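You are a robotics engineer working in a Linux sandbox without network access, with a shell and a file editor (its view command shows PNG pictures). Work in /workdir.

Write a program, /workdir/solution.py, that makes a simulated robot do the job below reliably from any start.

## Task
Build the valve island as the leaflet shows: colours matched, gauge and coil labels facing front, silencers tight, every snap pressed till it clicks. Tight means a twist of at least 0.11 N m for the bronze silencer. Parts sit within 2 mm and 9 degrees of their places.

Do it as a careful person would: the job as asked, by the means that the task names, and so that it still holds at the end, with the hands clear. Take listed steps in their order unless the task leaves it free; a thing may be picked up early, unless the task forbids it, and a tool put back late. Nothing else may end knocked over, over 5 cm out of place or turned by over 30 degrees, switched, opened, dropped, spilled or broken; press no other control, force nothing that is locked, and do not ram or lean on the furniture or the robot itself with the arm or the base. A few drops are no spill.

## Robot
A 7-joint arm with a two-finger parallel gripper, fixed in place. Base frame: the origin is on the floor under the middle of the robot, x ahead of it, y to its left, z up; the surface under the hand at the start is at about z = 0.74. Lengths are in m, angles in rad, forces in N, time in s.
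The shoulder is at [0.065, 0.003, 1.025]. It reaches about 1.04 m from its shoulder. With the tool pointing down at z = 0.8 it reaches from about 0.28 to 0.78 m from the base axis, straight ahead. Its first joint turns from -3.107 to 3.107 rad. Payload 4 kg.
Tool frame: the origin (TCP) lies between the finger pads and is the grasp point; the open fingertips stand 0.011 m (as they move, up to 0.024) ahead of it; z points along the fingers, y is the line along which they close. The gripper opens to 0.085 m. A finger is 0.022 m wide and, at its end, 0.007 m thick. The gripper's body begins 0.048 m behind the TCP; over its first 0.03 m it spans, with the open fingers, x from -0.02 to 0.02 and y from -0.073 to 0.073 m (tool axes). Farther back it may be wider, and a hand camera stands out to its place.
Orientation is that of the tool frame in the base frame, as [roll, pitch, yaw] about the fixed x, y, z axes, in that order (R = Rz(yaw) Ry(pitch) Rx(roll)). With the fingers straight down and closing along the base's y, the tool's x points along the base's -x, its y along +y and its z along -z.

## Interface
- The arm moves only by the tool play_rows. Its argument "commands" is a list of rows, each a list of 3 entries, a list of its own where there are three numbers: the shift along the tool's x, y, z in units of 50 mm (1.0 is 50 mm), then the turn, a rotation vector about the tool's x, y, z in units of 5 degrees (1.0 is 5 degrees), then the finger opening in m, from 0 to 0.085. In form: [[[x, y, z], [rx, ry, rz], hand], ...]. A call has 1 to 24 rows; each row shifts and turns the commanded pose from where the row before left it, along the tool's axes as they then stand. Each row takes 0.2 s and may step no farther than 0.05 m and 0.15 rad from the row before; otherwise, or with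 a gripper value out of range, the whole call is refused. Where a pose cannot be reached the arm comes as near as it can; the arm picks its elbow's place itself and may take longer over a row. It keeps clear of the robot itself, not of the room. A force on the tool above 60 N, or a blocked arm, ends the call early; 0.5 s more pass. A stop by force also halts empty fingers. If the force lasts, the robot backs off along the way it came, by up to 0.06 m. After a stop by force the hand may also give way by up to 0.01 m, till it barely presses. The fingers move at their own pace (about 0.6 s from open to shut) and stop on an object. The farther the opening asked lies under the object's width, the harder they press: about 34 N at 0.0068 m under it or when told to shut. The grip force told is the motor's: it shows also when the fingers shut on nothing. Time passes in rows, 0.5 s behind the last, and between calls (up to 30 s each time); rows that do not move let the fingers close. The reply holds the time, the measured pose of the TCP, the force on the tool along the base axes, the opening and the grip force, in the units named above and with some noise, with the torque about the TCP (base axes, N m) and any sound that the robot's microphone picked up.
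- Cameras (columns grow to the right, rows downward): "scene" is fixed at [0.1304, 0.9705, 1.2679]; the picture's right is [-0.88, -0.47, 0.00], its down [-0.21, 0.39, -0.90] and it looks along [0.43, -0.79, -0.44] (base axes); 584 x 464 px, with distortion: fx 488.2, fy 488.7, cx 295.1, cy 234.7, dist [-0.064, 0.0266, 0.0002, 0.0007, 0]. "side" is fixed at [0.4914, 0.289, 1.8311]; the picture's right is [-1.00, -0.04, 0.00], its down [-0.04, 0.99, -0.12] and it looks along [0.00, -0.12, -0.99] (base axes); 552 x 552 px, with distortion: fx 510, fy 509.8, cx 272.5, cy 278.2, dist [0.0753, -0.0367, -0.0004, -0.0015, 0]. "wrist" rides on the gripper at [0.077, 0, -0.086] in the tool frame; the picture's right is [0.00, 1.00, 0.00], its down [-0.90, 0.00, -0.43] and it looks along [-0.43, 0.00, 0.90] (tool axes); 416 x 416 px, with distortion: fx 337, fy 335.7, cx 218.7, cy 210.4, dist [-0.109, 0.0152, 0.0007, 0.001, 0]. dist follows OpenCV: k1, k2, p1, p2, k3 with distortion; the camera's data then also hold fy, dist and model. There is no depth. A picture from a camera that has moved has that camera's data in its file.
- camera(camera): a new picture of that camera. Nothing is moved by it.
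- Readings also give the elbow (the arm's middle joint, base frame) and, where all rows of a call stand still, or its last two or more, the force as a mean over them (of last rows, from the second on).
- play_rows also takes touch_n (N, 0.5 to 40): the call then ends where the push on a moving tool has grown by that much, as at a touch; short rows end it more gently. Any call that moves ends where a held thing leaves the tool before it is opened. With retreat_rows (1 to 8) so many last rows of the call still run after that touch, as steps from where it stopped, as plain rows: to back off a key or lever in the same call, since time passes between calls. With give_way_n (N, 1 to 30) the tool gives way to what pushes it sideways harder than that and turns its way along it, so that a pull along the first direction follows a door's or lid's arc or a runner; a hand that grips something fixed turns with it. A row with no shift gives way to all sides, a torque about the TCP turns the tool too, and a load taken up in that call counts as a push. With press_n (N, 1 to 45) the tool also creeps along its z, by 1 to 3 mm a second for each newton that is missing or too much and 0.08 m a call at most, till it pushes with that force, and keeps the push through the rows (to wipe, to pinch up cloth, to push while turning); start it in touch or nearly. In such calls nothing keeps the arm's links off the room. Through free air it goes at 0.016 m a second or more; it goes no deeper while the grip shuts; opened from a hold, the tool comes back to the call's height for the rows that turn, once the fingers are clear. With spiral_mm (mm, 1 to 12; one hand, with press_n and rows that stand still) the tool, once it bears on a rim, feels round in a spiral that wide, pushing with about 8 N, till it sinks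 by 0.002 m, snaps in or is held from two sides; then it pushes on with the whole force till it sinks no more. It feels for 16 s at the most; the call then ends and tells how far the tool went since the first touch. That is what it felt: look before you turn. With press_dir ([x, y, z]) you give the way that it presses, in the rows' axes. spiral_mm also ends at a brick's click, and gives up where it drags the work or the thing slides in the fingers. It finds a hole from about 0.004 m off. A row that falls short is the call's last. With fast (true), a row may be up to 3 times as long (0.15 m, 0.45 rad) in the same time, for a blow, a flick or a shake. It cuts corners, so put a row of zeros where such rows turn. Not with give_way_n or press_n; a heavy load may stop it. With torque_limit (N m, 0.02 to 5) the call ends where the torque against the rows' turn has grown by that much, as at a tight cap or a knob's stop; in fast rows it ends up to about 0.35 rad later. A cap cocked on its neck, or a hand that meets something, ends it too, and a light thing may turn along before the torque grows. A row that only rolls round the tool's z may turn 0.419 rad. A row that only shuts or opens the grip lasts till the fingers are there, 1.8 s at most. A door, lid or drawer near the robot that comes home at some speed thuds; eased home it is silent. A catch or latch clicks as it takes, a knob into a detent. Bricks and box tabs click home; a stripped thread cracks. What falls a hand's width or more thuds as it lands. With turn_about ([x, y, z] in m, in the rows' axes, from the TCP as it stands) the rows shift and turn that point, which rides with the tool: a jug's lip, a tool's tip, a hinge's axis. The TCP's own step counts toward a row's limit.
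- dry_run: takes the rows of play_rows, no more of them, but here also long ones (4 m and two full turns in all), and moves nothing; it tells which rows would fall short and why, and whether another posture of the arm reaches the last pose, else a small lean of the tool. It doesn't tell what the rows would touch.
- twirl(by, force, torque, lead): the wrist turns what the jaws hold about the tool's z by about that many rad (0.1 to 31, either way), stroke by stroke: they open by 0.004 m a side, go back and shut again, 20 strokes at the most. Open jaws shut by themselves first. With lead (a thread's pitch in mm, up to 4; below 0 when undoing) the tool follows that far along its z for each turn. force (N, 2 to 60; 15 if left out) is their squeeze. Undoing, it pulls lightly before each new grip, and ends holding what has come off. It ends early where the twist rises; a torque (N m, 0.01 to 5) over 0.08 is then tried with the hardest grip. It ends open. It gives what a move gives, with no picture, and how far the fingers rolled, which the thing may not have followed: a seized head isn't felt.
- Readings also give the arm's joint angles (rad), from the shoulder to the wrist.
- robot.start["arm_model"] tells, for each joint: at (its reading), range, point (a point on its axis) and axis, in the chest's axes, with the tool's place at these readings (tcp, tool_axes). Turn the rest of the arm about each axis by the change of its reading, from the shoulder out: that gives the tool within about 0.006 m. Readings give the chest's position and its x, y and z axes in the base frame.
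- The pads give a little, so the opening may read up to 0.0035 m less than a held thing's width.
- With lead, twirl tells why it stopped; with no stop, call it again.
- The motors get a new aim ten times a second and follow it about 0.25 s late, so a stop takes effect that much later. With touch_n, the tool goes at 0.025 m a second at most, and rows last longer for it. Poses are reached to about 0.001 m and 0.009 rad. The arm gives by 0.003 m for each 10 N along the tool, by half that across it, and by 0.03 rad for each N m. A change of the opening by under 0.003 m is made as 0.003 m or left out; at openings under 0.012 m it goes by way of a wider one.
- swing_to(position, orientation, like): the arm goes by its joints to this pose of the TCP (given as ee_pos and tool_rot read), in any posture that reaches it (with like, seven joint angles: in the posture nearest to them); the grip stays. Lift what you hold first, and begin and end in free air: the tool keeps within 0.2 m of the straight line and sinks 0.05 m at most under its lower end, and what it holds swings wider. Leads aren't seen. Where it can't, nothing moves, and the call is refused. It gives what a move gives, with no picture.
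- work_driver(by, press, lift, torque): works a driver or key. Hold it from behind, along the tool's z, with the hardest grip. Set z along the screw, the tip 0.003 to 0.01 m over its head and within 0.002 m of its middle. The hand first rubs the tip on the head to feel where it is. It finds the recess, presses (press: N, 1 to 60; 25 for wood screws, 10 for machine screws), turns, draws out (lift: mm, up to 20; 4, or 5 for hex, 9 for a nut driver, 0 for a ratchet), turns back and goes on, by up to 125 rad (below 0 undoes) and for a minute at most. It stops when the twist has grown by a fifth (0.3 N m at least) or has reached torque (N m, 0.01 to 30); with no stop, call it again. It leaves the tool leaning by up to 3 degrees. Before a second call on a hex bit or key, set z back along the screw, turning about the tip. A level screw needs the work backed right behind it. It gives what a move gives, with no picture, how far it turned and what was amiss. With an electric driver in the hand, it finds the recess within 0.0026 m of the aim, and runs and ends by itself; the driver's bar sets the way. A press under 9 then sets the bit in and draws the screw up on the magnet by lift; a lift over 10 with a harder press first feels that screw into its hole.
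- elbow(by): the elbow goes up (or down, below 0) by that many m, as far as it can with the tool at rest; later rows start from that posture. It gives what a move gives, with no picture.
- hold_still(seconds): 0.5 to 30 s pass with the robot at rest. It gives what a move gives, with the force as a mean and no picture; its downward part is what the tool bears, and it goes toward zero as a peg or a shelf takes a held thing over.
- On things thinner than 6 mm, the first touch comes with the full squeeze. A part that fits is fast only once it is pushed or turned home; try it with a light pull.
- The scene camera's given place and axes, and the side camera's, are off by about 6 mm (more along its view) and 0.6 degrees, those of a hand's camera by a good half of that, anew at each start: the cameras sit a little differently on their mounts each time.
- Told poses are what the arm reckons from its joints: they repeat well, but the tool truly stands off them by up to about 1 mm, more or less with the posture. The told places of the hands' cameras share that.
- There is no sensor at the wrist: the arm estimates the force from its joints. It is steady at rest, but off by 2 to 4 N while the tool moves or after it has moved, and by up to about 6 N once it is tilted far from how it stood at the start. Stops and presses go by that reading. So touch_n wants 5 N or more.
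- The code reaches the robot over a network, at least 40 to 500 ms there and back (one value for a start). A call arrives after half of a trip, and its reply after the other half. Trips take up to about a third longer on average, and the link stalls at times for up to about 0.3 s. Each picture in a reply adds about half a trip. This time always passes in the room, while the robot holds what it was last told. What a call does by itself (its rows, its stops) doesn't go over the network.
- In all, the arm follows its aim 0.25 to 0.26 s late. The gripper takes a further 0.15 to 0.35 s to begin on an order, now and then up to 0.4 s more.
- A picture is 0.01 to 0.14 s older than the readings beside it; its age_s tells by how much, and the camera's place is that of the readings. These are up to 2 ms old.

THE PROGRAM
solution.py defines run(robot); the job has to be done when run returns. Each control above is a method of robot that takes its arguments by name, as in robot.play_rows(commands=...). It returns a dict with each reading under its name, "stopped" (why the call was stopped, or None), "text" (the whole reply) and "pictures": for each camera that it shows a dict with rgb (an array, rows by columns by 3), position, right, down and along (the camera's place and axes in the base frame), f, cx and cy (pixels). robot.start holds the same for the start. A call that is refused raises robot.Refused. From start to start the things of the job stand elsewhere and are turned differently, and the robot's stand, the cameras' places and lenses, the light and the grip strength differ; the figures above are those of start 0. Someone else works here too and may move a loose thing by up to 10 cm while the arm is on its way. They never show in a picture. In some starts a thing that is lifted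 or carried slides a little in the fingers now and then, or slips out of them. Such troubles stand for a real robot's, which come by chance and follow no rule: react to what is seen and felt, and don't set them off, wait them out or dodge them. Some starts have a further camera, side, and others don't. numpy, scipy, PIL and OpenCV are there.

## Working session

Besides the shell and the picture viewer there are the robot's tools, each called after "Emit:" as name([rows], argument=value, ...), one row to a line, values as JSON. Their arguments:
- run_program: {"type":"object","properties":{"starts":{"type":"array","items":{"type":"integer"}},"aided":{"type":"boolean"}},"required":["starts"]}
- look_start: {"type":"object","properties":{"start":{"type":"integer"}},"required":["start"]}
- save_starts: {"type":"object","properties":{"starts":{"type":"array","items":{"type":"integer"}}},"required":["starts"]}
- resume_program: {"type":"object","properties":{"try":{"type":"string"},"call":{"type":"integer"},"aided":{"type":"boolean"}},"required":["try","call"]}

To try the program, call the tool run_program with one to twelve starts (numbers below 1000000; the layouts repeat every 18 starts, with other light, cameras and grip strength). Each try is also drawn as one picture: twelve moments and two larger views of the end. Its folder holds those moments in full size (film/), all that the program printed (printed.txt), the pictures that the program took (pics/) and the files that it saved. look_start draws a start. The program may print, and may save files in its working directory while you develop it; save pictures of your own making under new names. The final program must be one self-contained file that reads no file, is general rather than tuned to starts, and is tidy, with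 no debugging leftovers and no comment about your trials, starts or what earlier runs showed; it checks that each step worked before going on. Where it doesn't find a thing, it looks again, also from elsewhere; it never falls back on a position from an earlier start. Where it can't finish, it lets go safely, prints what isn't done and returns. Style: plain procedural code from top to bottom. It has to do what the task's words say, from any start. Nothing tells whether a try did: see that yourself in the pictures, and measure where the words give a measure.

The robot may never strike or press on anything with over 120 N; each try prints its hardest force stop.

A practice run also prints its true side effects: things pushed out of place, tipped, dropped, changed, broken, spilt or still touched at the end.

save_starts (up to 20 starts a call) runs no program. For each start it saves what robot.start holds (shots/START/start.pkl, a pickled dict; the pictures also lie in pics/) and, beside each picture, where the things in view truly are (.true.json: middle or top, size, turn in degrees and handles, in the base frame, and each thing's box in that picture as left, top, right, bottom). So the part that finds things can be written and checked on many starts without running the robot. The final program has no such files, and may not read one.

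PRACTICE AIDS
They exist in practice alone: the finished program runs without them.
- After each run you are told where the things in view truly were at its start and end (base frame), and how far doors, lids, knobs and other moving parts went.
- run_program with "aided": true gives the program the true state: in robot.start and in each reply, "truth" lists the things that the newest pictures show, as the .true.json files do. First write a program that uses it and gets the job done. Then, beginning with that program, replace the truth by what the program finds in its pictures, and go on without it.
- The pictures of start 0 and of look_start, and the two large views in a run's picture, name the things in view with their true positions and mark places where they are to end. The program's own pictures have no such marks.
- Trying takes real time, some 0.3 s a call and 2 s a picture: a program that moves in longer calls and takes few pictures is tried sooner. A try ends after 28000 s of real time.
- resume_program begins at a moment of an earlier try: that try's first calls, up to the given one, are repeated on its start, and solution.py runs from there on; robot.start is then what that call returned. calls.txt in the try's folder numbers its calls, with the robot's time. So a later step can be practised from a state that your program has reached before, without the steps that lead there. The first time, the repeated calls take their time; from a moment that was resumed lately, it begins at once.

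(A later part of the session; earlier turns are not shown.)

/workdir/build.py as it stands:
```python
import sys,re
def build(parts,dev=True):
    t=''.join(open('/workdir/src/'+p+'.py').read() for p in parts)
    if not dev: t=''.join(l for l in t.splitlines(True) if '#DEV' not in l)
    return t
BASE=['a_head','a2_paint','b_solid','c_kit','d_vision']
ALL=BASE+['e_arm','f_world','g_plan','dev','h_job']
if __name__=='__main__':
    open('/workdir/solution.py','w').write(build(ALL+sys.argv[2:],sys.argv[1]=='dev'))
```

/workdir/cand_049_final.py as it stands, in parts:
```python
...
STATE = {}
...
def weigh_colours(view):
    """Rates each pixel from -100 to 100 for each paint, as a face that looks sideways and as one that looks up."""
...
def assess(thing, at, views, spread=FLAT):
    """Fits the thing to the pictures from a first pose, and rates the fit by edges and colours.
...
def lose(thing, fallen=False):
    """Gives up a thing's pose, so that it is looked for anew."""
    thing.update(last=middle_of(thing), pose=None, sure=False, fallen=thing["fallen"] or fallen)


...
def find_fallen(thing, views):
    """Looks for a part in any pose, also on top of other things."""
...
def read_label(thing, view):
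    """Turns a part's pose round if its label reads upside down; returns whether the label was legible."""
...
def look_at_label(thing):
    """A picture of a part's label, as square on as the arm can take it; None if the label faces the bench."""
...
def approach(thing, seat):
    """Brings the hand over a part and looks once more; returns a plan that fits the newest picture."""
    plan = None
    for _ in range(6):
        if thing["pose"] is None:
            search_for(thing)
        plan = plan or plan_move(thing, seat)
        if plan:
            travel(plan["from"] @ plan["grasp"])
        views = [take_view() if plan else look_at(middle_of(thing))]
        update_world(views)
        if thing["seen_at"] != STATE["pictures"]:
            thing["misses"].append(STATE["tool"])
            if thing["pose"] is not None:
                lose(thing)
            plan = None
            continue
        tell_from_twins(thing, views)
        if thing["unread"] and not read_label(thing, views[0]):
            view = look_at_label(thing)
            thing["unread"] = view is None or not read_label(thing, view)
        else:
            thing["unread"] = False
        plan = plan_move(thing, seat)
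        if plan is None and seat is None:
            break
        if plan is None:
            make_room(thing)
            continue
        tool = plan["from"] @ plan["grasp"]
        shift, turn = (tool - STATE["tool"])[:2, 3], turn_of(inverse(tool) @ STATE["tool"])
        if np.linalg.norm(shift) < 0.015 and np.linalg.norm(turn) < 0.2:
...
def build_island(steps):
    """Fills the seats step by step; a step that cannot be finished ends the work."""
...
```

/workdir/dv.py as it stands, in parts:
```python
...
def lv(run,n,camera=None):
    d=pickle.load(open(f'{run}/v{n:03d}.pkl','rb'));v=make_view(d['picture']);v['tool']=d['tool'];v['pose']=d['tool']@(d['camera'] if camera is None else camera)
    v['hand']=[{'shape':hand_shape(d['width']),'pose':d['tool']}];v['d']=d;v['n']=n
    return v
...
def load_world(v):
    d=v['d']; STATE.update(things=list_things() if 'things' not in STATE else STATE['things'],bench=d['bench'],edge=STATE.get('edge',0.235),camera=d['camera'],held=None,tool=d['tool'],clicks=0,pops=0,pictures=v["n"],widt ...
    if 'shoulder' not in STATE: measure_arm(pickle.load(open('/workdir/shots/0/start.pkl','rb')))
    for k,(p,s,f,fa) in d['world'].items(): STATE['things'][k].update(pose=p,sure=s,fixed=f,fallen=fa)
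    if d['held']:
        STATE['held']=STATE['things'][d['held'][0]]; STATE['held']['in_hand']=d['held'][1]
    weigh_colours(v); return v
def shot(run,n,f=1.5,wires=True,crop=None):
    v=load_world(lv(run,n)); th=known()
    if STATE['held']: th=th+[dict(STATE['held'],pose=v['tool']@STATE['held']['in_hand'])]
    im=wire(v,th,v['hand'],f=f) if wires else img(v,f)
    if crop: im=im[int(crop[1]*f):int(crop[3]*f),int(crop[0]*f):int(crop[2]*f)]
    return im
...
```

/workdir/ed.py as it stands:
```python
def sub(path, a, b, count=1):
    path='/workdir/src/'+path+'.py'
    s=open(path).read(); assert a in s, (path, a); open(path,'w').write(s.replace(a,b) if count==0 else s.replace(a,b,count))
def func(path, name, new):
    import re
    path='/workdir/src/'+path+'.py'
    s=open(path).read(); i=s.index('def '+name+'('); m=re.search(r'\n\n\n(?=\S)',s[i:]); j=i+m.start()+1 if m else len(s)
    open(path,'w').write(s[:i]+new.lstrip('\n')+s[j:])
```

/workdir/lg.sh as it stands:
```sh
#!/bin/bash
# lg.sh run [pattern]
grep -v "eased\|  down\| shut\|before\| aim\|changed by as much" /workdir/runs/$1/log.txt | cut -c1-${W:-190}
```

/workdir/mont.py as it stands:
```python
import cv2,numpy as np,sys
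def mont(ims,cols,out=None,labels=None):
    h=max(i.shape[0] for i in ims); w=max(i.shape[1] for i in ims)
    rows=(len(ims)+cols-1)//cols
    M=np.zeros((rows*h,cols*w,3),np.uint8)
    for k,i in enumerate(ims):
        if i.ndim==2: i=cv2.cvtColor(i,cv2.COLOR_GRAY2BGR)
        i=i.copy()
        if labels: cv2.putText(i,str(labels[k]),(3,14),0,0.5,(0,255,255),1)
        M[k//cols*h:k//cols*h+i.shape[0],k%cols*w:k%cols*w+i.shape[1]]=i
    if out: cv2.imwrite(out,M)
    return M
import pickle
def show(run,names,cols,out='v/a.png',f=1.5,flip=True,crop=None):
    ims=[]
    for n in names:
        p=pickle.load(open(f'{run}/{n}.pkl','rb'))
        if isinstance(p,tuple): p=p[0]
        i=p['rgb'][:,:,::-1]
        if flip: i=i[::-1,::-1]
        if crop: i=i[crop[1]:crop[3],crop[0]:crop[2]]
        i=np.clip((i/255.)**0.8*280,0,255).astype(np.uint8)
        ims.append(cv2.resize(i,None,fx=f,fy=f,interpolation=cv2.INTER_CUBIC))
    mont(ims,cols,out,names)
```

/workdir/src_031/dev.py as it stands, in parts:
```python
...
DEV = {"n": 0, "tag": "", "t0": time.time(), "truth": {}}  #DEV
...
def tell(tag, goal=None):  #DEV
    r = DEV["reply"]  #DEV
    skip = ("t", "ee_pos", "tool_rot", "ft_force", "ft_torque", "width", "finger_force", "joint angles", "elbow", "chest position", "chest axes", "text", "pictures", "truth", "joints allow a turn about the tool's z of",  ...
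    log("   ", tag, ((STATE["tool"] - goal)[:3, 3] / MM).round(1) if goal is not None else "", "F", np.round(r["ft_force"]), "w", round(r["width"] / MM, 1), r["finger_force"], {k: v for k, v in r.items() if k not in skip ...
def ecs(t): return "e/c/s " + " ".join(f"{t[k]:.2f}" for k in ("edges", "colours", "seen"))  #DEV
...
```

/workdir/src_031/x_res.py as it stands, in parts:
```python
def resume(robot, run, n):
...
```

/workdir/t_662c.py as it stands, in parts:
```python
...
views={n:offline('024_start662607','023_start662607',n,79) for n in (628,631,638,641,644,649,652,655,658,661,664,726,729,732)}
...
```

```bash
cd /workdir && cat off.py; cat dv.py | head -40; grep -n "label" runs/023_start20015/log.txt | tail -30 | cut -c1-100
```

```text
from dv import *
import json
def offline(devrun, run, n, world_n, width=0.085, held=None):
    """A view of picture n of a final-build try, with the world of picture world_n of a logged try of the same start."""
    w=lv('/workdir/runs/'+devrun, world_n); load_world(w); STATE['held']=None
    on_tool=inverse(w['tool'])@w['told']
    pic=json.load(open(f'/workdir/runs/{run}/pics/{n:03d}_wrist.json'))
    pic['rgb']=cv2.imread(f'/workdir/runs/{run}/pics/{n:03d}_wrist.png')[:,:,::-1].copy()
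    v=make_view(pic); v['tool']=v['told']@inverse(on_tool); v['pose']=v['tool']@STATE['camera']
    v['hand']=[{'shape':hand_shape(width),'pose':v['tool']}]; v['d']={'picture':pic}; v['n']=n
    STATE['tool']=v['tool']
    weigh_colours(v); return v
import os; os.environ['OPENBLAS_NUM_THREADS']='1'
import sys,glob,pickle; sys.path.insert(0,'/workdir')
from build import BASE, ALL
from mont import mont
_parts=BASE+['e_arm']+[p for p in ['f_world','g_plan','h_job'] if os.path.exists(f'/workdir/src/{p}.py')]
for _p in _parts: exec(compile(open(f'/workdir/src/{_p}.py').read(),f'/workdir/src/{_p}.py','exec'))
np.set_printoptions(suppress=True,precision=4,linewidth=170)
DEV={'tag':''}
def log(*a): print(*a)
def last(k=-1): return sorted(glob.glob('/workdir/runs/*'))[k]
def rundir(n): return glob.glob(f'/workdir/runs/{n:03d}_*')[0]
def lv(run,n,camera=None):
    d=pickle.load(open(f'{run}/v{n:03d}.pkl','rb'));v=make_view(d['picture']);v['tool']=d['tool'];v['pose']=d['tool']@(d['camera'] if camera is None else camera)
    v['hand']=[{'shape':hand_shape(d['width']),'pose':d['tool']}];v['d']=d;v['n']=n
    return v
def img(v,f=2): 
    return cv2.resize(np.clip((v['d']['picture']['rgb'][:,:,::-1]/255)**.8*270,0,255).astype(np.uint8),None,fx=f,fy=f,interpolation=cv2.INTER_CUBIC)
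def wire(v,things,others=None,f=2,im=None,col=(0,255,0)):
    im=img(v,f) if im is None else im; eye=v['pose'][:3,3]
    for t in things:
        s,a=t['shape'],t['pose'];tw=carry_points(inverse(a),eye)-s['edge']
        l,r=np.sum(tw*s['edge_left'],1)>0,np.sum(tw*s['edge_right'],1)>0
        P=carry_points(a,s['edge'][np.where(s['edge_smooth'],l!=r,l|r)])
        d=cast(things+(others or []),eye,unit(P-eye))[0]
        for p in project(v,P[d>np.linalg.norm(P-eye,axis=1)-.3e-3]):
            q=np.round((p+.5)*f-.5).astype(int)
            if 0<=q[0]<im.shape[1] and 0<=q[1]<im.shape[0]: im[q[1],q[0]]=col; im[q[1]-1,q[0]]=col
    return im
def load_world(v):
    d=v['d']; STATE.update(things=list_things() if 'things' not in STATE else STATE['things'],bench=d['bench'],edge=STATE.get('edge',0.235),camera=d['camera'],held=None,tool=d['tool'],clicks=0,pops=0,pictures=v["n"],width=d['width'])
    if 'shoulder' not in STATE: measure_arm(pickle.load(open('/workdir/shots/0/start.pkl','rb')))
    for k,(p,s,f,fa) in d['world'].items(): STATE['things'][k].update(pose=p,sure=s,fixed=f,fallen=fa)
    if d['held']:
        STATE['held']=STATE['things'][d['held'][0]]; STATE['held']['in_hand']=d['held'][1]
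    weigh_colours(v); return v
def shot(run,n,f=1.5,wires=True,crop=None):
    v=load_world(lv(run,n)); th=known()
    if STATE['held']: th=th+[dict(STATE['held'],pose=v['tool']@STATE['held']['in_hand'])]
    im=wire(v,th,v['hand'],f=f) if wires else img(v,f)
    if crop: im=im[int(crop[1]*f):int(crop[3]*f),int(crop[0]*f):int(crop[2]*f)]grep: runs/023_start20015/log.txt: No such file or directory
```

```bash
cd /workdir && cat runs/023_start20015/printed.txt; cat > t_lab.py <<'E'
from dv import *
import time
exec(open('/workdir/src/dev.py').read().split('def tell')[1].split('\n',4)[4])
run='/workdir/runs/048_start55008'
DEV['reply']={'t':0}
for ns in [(47,48),(49,50),(46,47,48)]:
    b=load_world(lv(run,ns[-1])); vs=[lv(run,n) for n in ns]
    for v in vs: weigh_colours(v)
    t=STATE['things']['coil 2']
    tr=assess(t,t['pose'],vs); print('old',ecs(tr))
    lose(t); t0=time.time(); find_fallen(t,vs); print(time.time()-t0)
cv2.imwrite('v/a.png',np.hstack([shot(run,47),shot(run,48)]))
E
python t_lab.py
```

```text
Coil on the red valve: it slipped out of the fingers.
Green cap: it is not in its seat.
Green cap: it slipped out of the fingers.
Green cap: no way to take it was found.
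The valve island is built.
old e/c/s 0.40 0.72 1.00Traceback (most recent call last):
  File "/workdir/t_lab.py", line 11, in <module>
    lose(t); t0=time.time(); find_fallen(t,vs); print(time.time()-t0)
                             ~~~~~~~~~~~^^^^^^
  File "/workdir/src/f_world.py", line 490, in find_fallen
    accept(max(trials, key=lambda t: t["merit"]))
    ~~~~~~^^^^^^^^^^^^^^^^^^^^^^^^^^^^^^^^^^^^^^^
  File "/workdir/src/f_world.py", line 369, in accept
    dev_accept(thing, trial)  #DEV
    ^^^^^^^^^^
NameError: name 'dev_accept' is not defined
```

```bash
cd /workdir && sed -i "s|^exec(open('/workdir/src/dev.py').*|exec('def ecs'+open('/workdir/src/dev.py').read().split('def ecs')[1])|" t_lab.py && python t_lab.py
```

```text
old e/c/s 0.40 0.72 1.00Traceback (most recent call last):
  File "/workdir/t_lab.py", line 11, in <module>
    lose(t); t0=time.time(); find_fallen(t,vs); print(time.time()-t0)
                             ~~~~~~~~~~~^^^^^^
  File "/workdir/src/f_world.py", line 490, in find_fallen
    accept(max(trials, key=lambda t: t["merit"]))
    ~~~~~~^^^^^^^^^^^^^^^^^^^^^^^^^^^^^^^^^^^^^^^
  File "/workdir/src/f_world.py", line 369, in accept
    dev_accept(thing, trial)  #DEV
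    ^^^^^^^^^^
NameError: name 'dev_accept' is not defined
```

View /workdir/v/a.png

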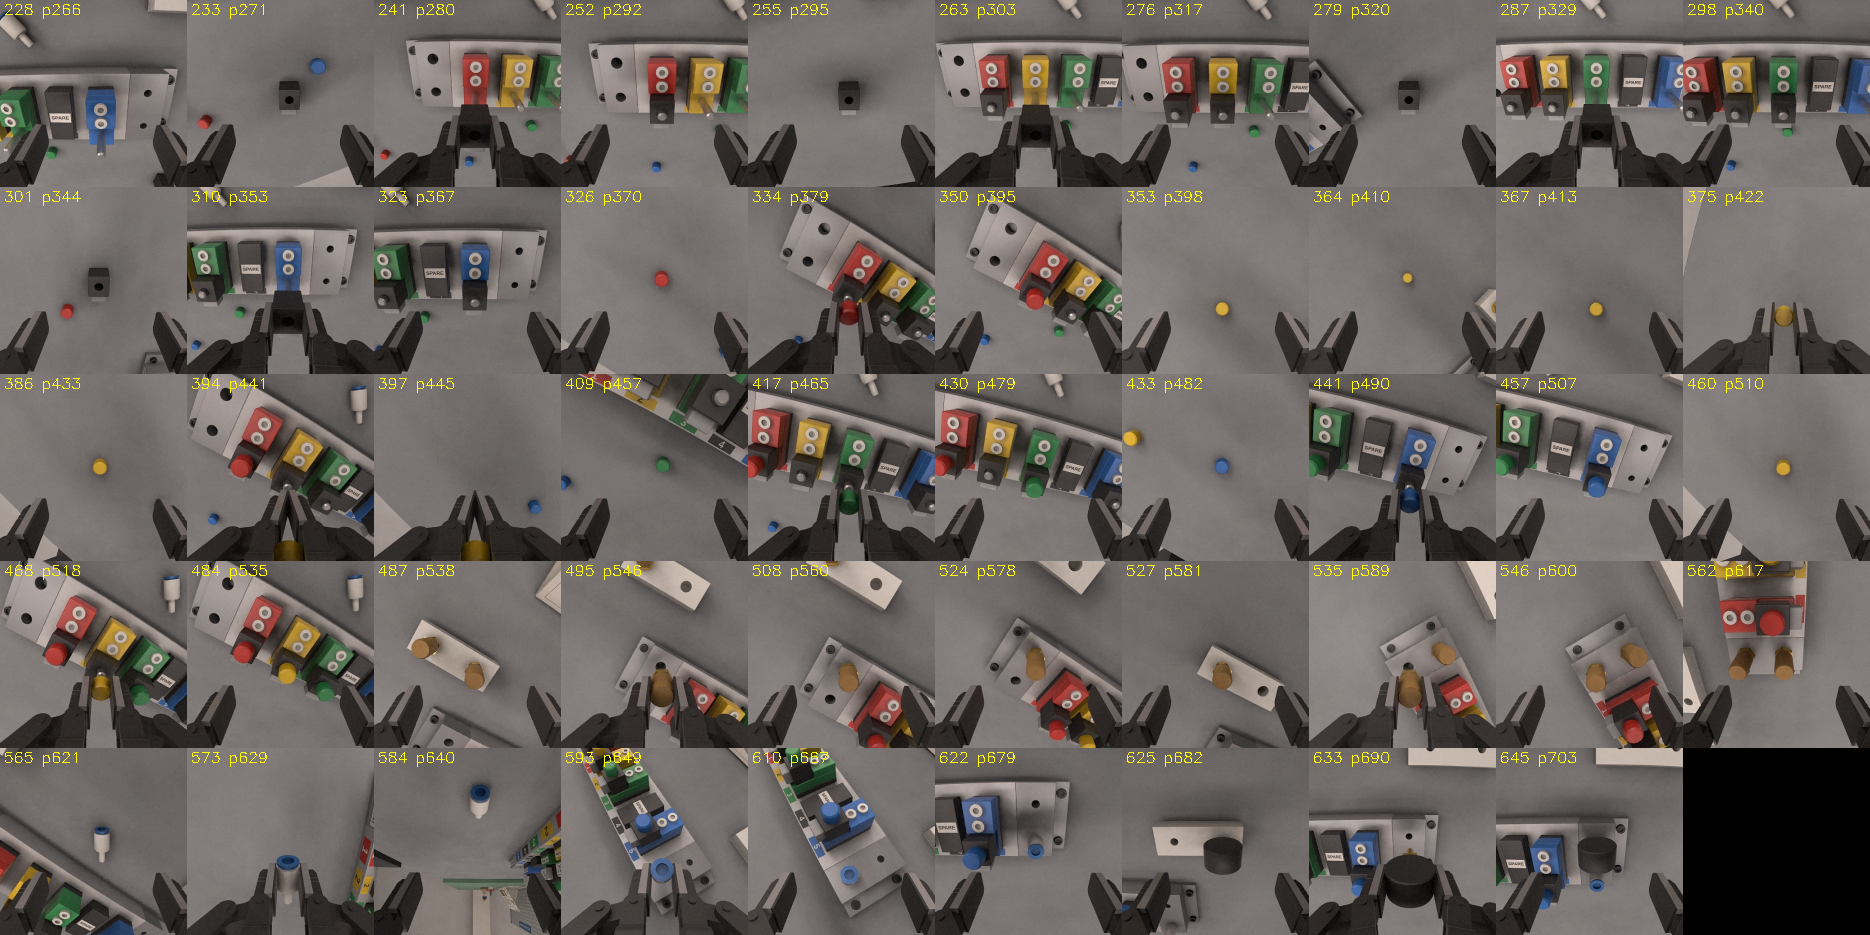

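```bash
cd /workdir && cat > t_lab.py <<'E'
from dv import *
import time
_src=open('/workdir/src/dev.py').read()
exec(_src[_src.index('def ecs'):])
run='/workdir/runs/048_start55008'
DEV['reply']={'t':0}
cv2.imwrite('v/a.png',np.hstack([shot(run,47),shot(run,48)]))
for ns in [(47,48),(49,50),(46,47,48)]:
    b=load_world(lv(run,ns[-1])); vs=[lv(run,n) for n in ns]
    for v in vs: weigh_colours(v)
    t=STATE['things']['coil 2']
    tr=assess(t,t['pose'],vs); print('old',ecs(tr))
    lose(t); t0=time.time(); find_fallen(t,vs); print(time.time()-t0)
E
grep -n "^def dev_accept\|^def ecs" src/dev.py; python t_lab.py
```

```text
17:def ecs(t): return "e/c/s " + " ".join(f"{t[k]:.2f}" for k in ("edges", "colours", "seen"))  #DEV
18:def dev_accept(thing, t):  #DEV
old e/c/s 0.40 0.72 1.00Traceback (most recent call last):
  File "/workdir/t_lab.py", line 13, in <module>
    lose(t); t0=time.time(); find_fallen(t,vs); print(time.time()-t0)
                             ~~~~~~~~~~~^^^^^^
  File "/workdir/src/f_world.py", line 490, in find_fallen
    accept(max(trials, key=lambda t: t["merit"]))
    ~~~~~~^^^^^^^^^^^^^^^^^^^^^^^^^^^^^^^^^^^^^^^
  File "/workdir/src/f_world.py", line 369, in accept
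    dev_accept(thing, trial)  #DEV
    ^^^^^^^^^^
NameError: name 'dev_accept' is not defined
```

```bash
cd /workdir && sed -i "s|^exec(_src\[_src.index('def ecs'):\])|import dv; exec(_src[_src.index('def ecs'):], dv.__dict__); ecs=dv.ecs|" t_lab.py && python t_lab.py
```

```text
old e/c/s 0.40 0.72 1.00
  found coil 2 [0.4762 0.0007 0.7535] up [-0.01 -0.   -1.  ] yaw 67 e/c/s 0.88 0.83 1.00
0.5952625274658203
old e/c/s 0.41 0.74 1.00
  found coil 2 [0.4761 0.0008 0.7535] up [0.01 0.   1.  ] yaw -113 e/c/s 0.91 0.84 1.00
0.6870815753936768
old e/c/s 0.44 0.76 1.00
  found coil 2 [0.4763 0.0008 0.7535] up [-0.01  0.   -1.  ] yaw 67 e/c/s 0.91 0.87 1.00
0.8221163749694824
```

View /workdir/v/a.png

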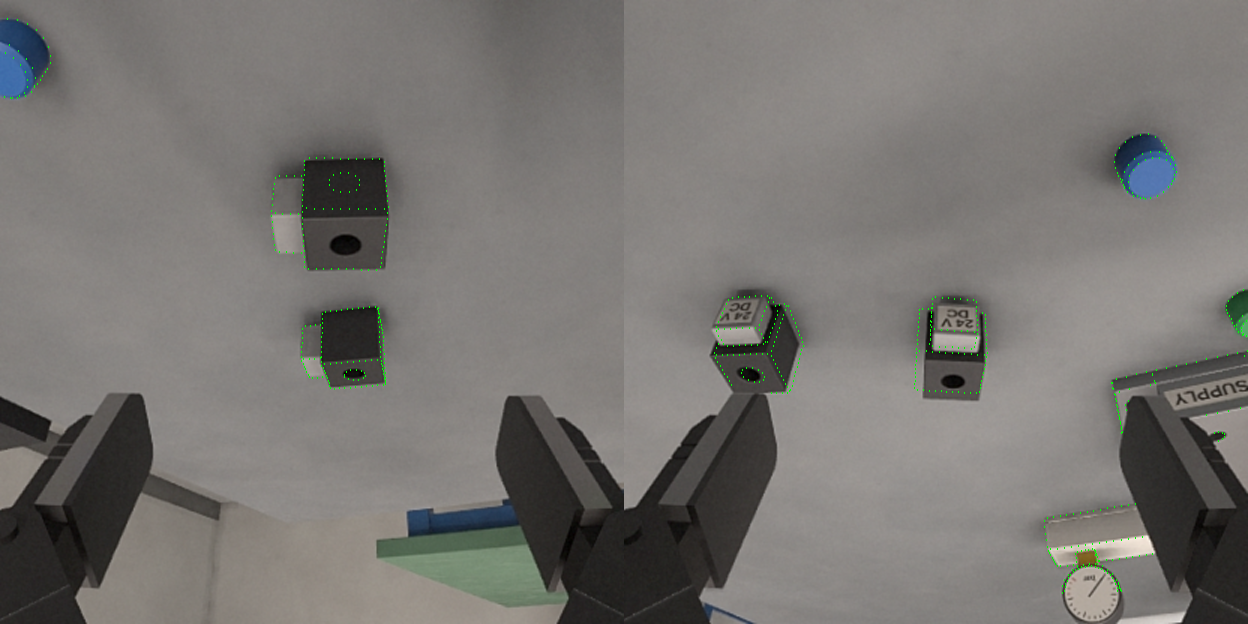

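```bash
cd /workdir && python - <<'E'
from ed import *
sub('h_job','''        if thing["unread"] and not read_label(thing, views[0]):
            view = look_at_label(thing)
            thing["unread"] = view is None or not read_label(thing, view)
        else:
            thing["unread"] = False
''','''        thing["unread"] = thing["unread"] and not read_label(thing, views[0])
        close_up = look_at_label(thing) if thing["unread"] and attempt < 3 else None
        if close_up and read_label(thing, close_up):
            thing["unread"] = False
        elif close_up:
            lose(thing)
            find_fallen(thing, views + [close_up])
            plan = None
            continue
''')
sub('h_job','''    """Brings the hand over a part and looks once more; returns a plan that fits the newest picture."""
    plan = None
    for _ in range(6):
''','''    """Brings the hand over a part and looks once more; returns a plan that fits the newest picture.

    Where a close picture shows no label in its place, the part lies otherwise than thought and is fitted anew."""
    plan = None
    for attempt in range(6):
''')
E
grep -n "t=\|'t'" runs/048_start55008/calls.txt | head -2; awk '$2>484 && $2<497' runs/048_start55008/calls.txt; cat > src/x_t1.py <<'E'
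def run(robot):
    steps = resume(robot, "048_start55008", 47)
    STATE["edge"] = 0.2
    STATE["things"]["coil 2"]["unread"] = True
    build_island(steps[:2])
    print([(s["name"], bool(s["part"])) for s in steps[1]])
E
python build.py dev x_res x_t1
```

```text
292 486.3 s play_rows
293 487.4 s hold_still
294 487.5 s camera
295 494.1 s play_rows
296 495.2 s hold_still
297 495.3 s camera
```

Emit:
resume_program(try="048_start55008", call=295)

```text
start 55008: the program ran to its end; ended at 668 s after 103 calls; force stops 0; side effects: none; picture: runs/049_start55008/film.png
truly, at the start (base frame, m): black solenoid coil middle [0.391, 0.455, 0.754], turned -109.0 degrees; black solenoid coil middle [0.444, 0.389, 0.754], turned -49.0 degrees; black solenoid coil middle [0.481, -0.001, 0.754], turned -113.0 degrees; black solenoid coil middle [0.444, -0.078, 0.754], turned -105.0 degrees; red clamp valve middle [0.643, 0.539, 0.769], turned -82.0 degrees; red coil cap middle [0.459, 0.339, 0.747], turned -64.0 degrees; yellow clamp valve middle [0.627, 0.482, 0.769], turned -76.0 degrees; yellow coil cap middle [0.696, 0.155, 0.747], turned 97.0 degrees; green clamp valve middle [0.62, 0.028, 0.769], turned -81.0 degrees; green coil cap middle [0.505, 0.124, 0.747], turned -114.0 degrees; blue clamp valve middle [0.619, -0.047, 0.769], turned -85.0 degrees; blue coil cap middle [0.42, 0.086, 0.747], turned 138.0 degrees; black blanking plate middle [0.644, -0.137, 0.748], turned 174.0 degrees; bronze silencer middle [0.715, 0.48, 0.78], turned -90.0 degrees; bronze silencer middle [0.715, 0.42, 0.78], turned -90.0 degrees; pressure gauge middle [0.715, 0.02, 0.781], turned -90.0 degrees
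truly, at the end (base frame, m): black solenoid coil middle [0.567, 0.296, 0.808], turned -90.0 degrees; black solenoid coil middle [0.566, 0.342, 0.808], turned -91.0 degrees; black solenoid coil middle [0.566, 0.25, 0.808], turned -90.0 degrees; black solenoid coil middle [0.566, 0.158, 0.808], turned -90.0 degrees; red clamp valve middle [0.585, 0.342, 0.8], turned -90.0 degrees; red coil cap middle [0.459, 0.339, 0.747], turned -64.0 degrees; yellow clamp valve middle [0.585, 0.296, 0.8], turned -90.0 degrees; yellow coil cap middle [0.696, 0.155, 0.747], turned 97.0 degrees; green clamp valve middle [0.585, 0.25, 0.8], turned -91.0 degrees; green coil cap middle [0.505, 0.124, 0.747], turned -114.0 degrees; blue clamp valve middle [0.585, 0.158, 0.8], turned -90.0 degrees; blue coil cap middle [0.42, 0.086, 0.747], turned 138.0 degrees; black blanking plate middle [0.585, 0.204, 0.779], turned -90.0 degrees; bronze silencer middle [0.715, 0.48, 0.78], turned -90.0 degrees; bronze silencer middle [0.715, 0.42, 0.78], turned -90.0 degrees; pressure gauge middle [0.715, 0.02, 0.781], turned -90.0 degrees
Coil on the blue valve: it slipped out of the fingers.
[('coil on the red valve', True), ('coil on the yellow valve', True), ('coil on the green valve', True), ('coil on the blue valve', True)]
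```

```bash
cd /workdir && d=$(ls runs | tail -1); echo $d; W=170 ./lg.sh $d | head -40
```

```text
049_start55008
[494s v47] == coil on the green valve
[494s v47]   plan coil 2 [ 0.4751 -0.0003  0.7521] cost 10.0 w36 tip [-3. -5. 12.] h64 l-30 o48 -> (array([ 0.5 , -0.2 ,  0.74]), array([0., 0., 1.])) h45 l60 o48
[500s v48]   label -0.12 [0.   0.07]
[505s v49]   label 0.7 [0.12 0.14]
[505s v49]   found coil 2 [0.4761 0.0009 0.7538] up [-0.01 -0.   -1.  ] yaw 67 e/c/s 0.90 0.82 1.00
[505s v49]   plan coil 2 [0.4761 0.0009 0.7538] cost 15.7 w36 tip [ 0. -5. 14.] h67 l44 o48 -> (array([ 0.51, -0.19,  0.75]), array([-1.,  0.,  0.])) h45 l-45 o48
[513s v50]   label -0.09 [0.08 0.01]
[519s v51]   label 0.71 [0.19 0.72]
[519s v51]   plan coil 2 [0.4769 0.     0.7538] cost 1.7 w36 tip [ 0. -5. 18.] h67 l-1 o48 -> home h90 l0 o48
[524s v52]   plan coil 2 [0.4764 0.0005 0.7538] cost 1.4 w36 tip [ 0. -5. 18.] h66 l-1 o48 -> home h90 l0 o48
[538s v53]   grip 1.29 [-0.2 -0.2 -0.3] [-0.2 -0.  -0. ] w 0.036 [1.29 1.23 1.23 0.33 0.   1.11 1.1 ]
[548s v53]     touch [-0.   0.1 -0.1] F [0. 1. 6.] w 36.0 33.3  
[550s v53]     bears [ 0.1  0.1 -0.1] F [-0.  1.  7.] w 36.0 33.9  
[550s v53]   fed [ 0.2  0.  -0. ] tilt 0.2 limit 31.0
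[557s v54]   check e/c/s 0.73 0.90 0.98 [0.3 0.5 0.9] [-0.3 -0.5  0. ]
[557s v54] == coil on the blue valve
[557s v54]   plan coil 4 [ 0.4451 -0.0783  0.7542] cost 0.7 w24 tip [ 0. -0. 13.] h-15 l-0 o36 -> home h0 l-0 o36
[562s v55]   twins [1.94 1.16 1.34 1.05]
[562s v55]   plan coil 4 [ 0.4449 -0.0784  0.7542] cost 0.4 w24 tip [ 0. -0. 13.] h-15 l-0 o36 -> home h0 l-0 o36
[571s v55]    .  stopped in row 3: the held thing left the tool; the commanded pose is now the measured one w 0.0144 [0.4497, -0.0802, 0.8492]
[571s v55] TROUBLE coil on the blue valve it slipped out of the fingers 
[573s v55] == coil on the blue valve
[578s v56]   found coil 4 [ 0.5836 -0.0599  0.7521] up [ 1. -0.  0.] yaw 65 e/c/s 0.75 0.95 1.00
[578s v56]   plan coil 4 [ 0.5836 -0.0599  0.7521] cost 11.9 w36 tip [-6. -5. 14.] h4 l-0 o48 -> (array([ 0.53, -0.04,  0.75]), array([1., 0., 0.])) h90 l-0 o48
[583s v57]   label -0.09 [-0.06 -0.06]
[588s v58]   label 0.7 [0.62 0.16]
[588s v58]   plan coil 4 [ 0.5826 -0.0604  0.7521] cost 12.1 w28 tip [-9.  0. 14.] h-86 l0 o40 -> (array([ 0.53, -0.04,  0.75]), array([1., 0., 0.])) h0 l-0 o40
[593s v59]   plan coil 4 [ 0.5831 -0.0603  0.7521] cost 12.0 w28 tip [-9.  0. 14.] h-86 l0 o40 -> (array([ 0.53, -0.04,  0.75]), array([1., 0., 0.])) h0 l-0 o40
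[609s v60]   grip 1.21 [-0.1 -0.1 -0. ] [-0.  -0.3 -0. ] w 0.0281 [1.21 1.12 1.1  0.29 0.24 1.01 1.  ]
[617s v60]     set down [ 0.3 -0.3  0.2] F [ 3. -2.  4.] w 28.1 34.6  
[620s v60]   plan coil 4 [ 0.5375 -0.0501  0.7521] cost 7.4 w36 tip [ 0. -5. 21.] h90 l60 o48 -> home h-90 l-30 o48
[630s v61]   plan coil 4 [ 0.5381 -0.0509  0.7521] cost 7.1 w36 tip [ 0. -5. 21.] h90 l60 o48 -> home h-90 l-30 o48
[650s v62]   grip 1.27 [0.1 0.1 0.1] [0.1 0.1 0. ] w 0.036 [1.27 1.16 0.63 0.56 0.19 1.07 0.49]
[654s v62]     touch [ 0.2 -0.1 33.7] F [ 0.  0. -0.] w 36.0 32.0  stop
[660s v62]     bears [-0.  -0.5  0.2] F [2. 2. 6.] w 36.0 31.6  
[660s v62]   fed [ 0.1 -0.2  0.3] tilt 0.4 limit 31.0
[668s v63]   check e/c/s 0.80 0.91 0.97 [ 0.7  0.3 -0.2] [-0.3 -0.5  0.1]
```

```bash
cd /workdir && python build.py final && cp solution.py cand_050_final.py && rm -f cand_049_final.py && cp -r src src_050 && md5sum solution.py && awk 'length>125' solution.py | wc -l; grep -c "DEV\|tell(\|dev_\|pickle" solution.py; python -c "import ast;ast.parse(open('solution.py').read())"
```

```text
5f64f47b56ef80c8721b8c4aadd92d20  solution.py
0
0
```

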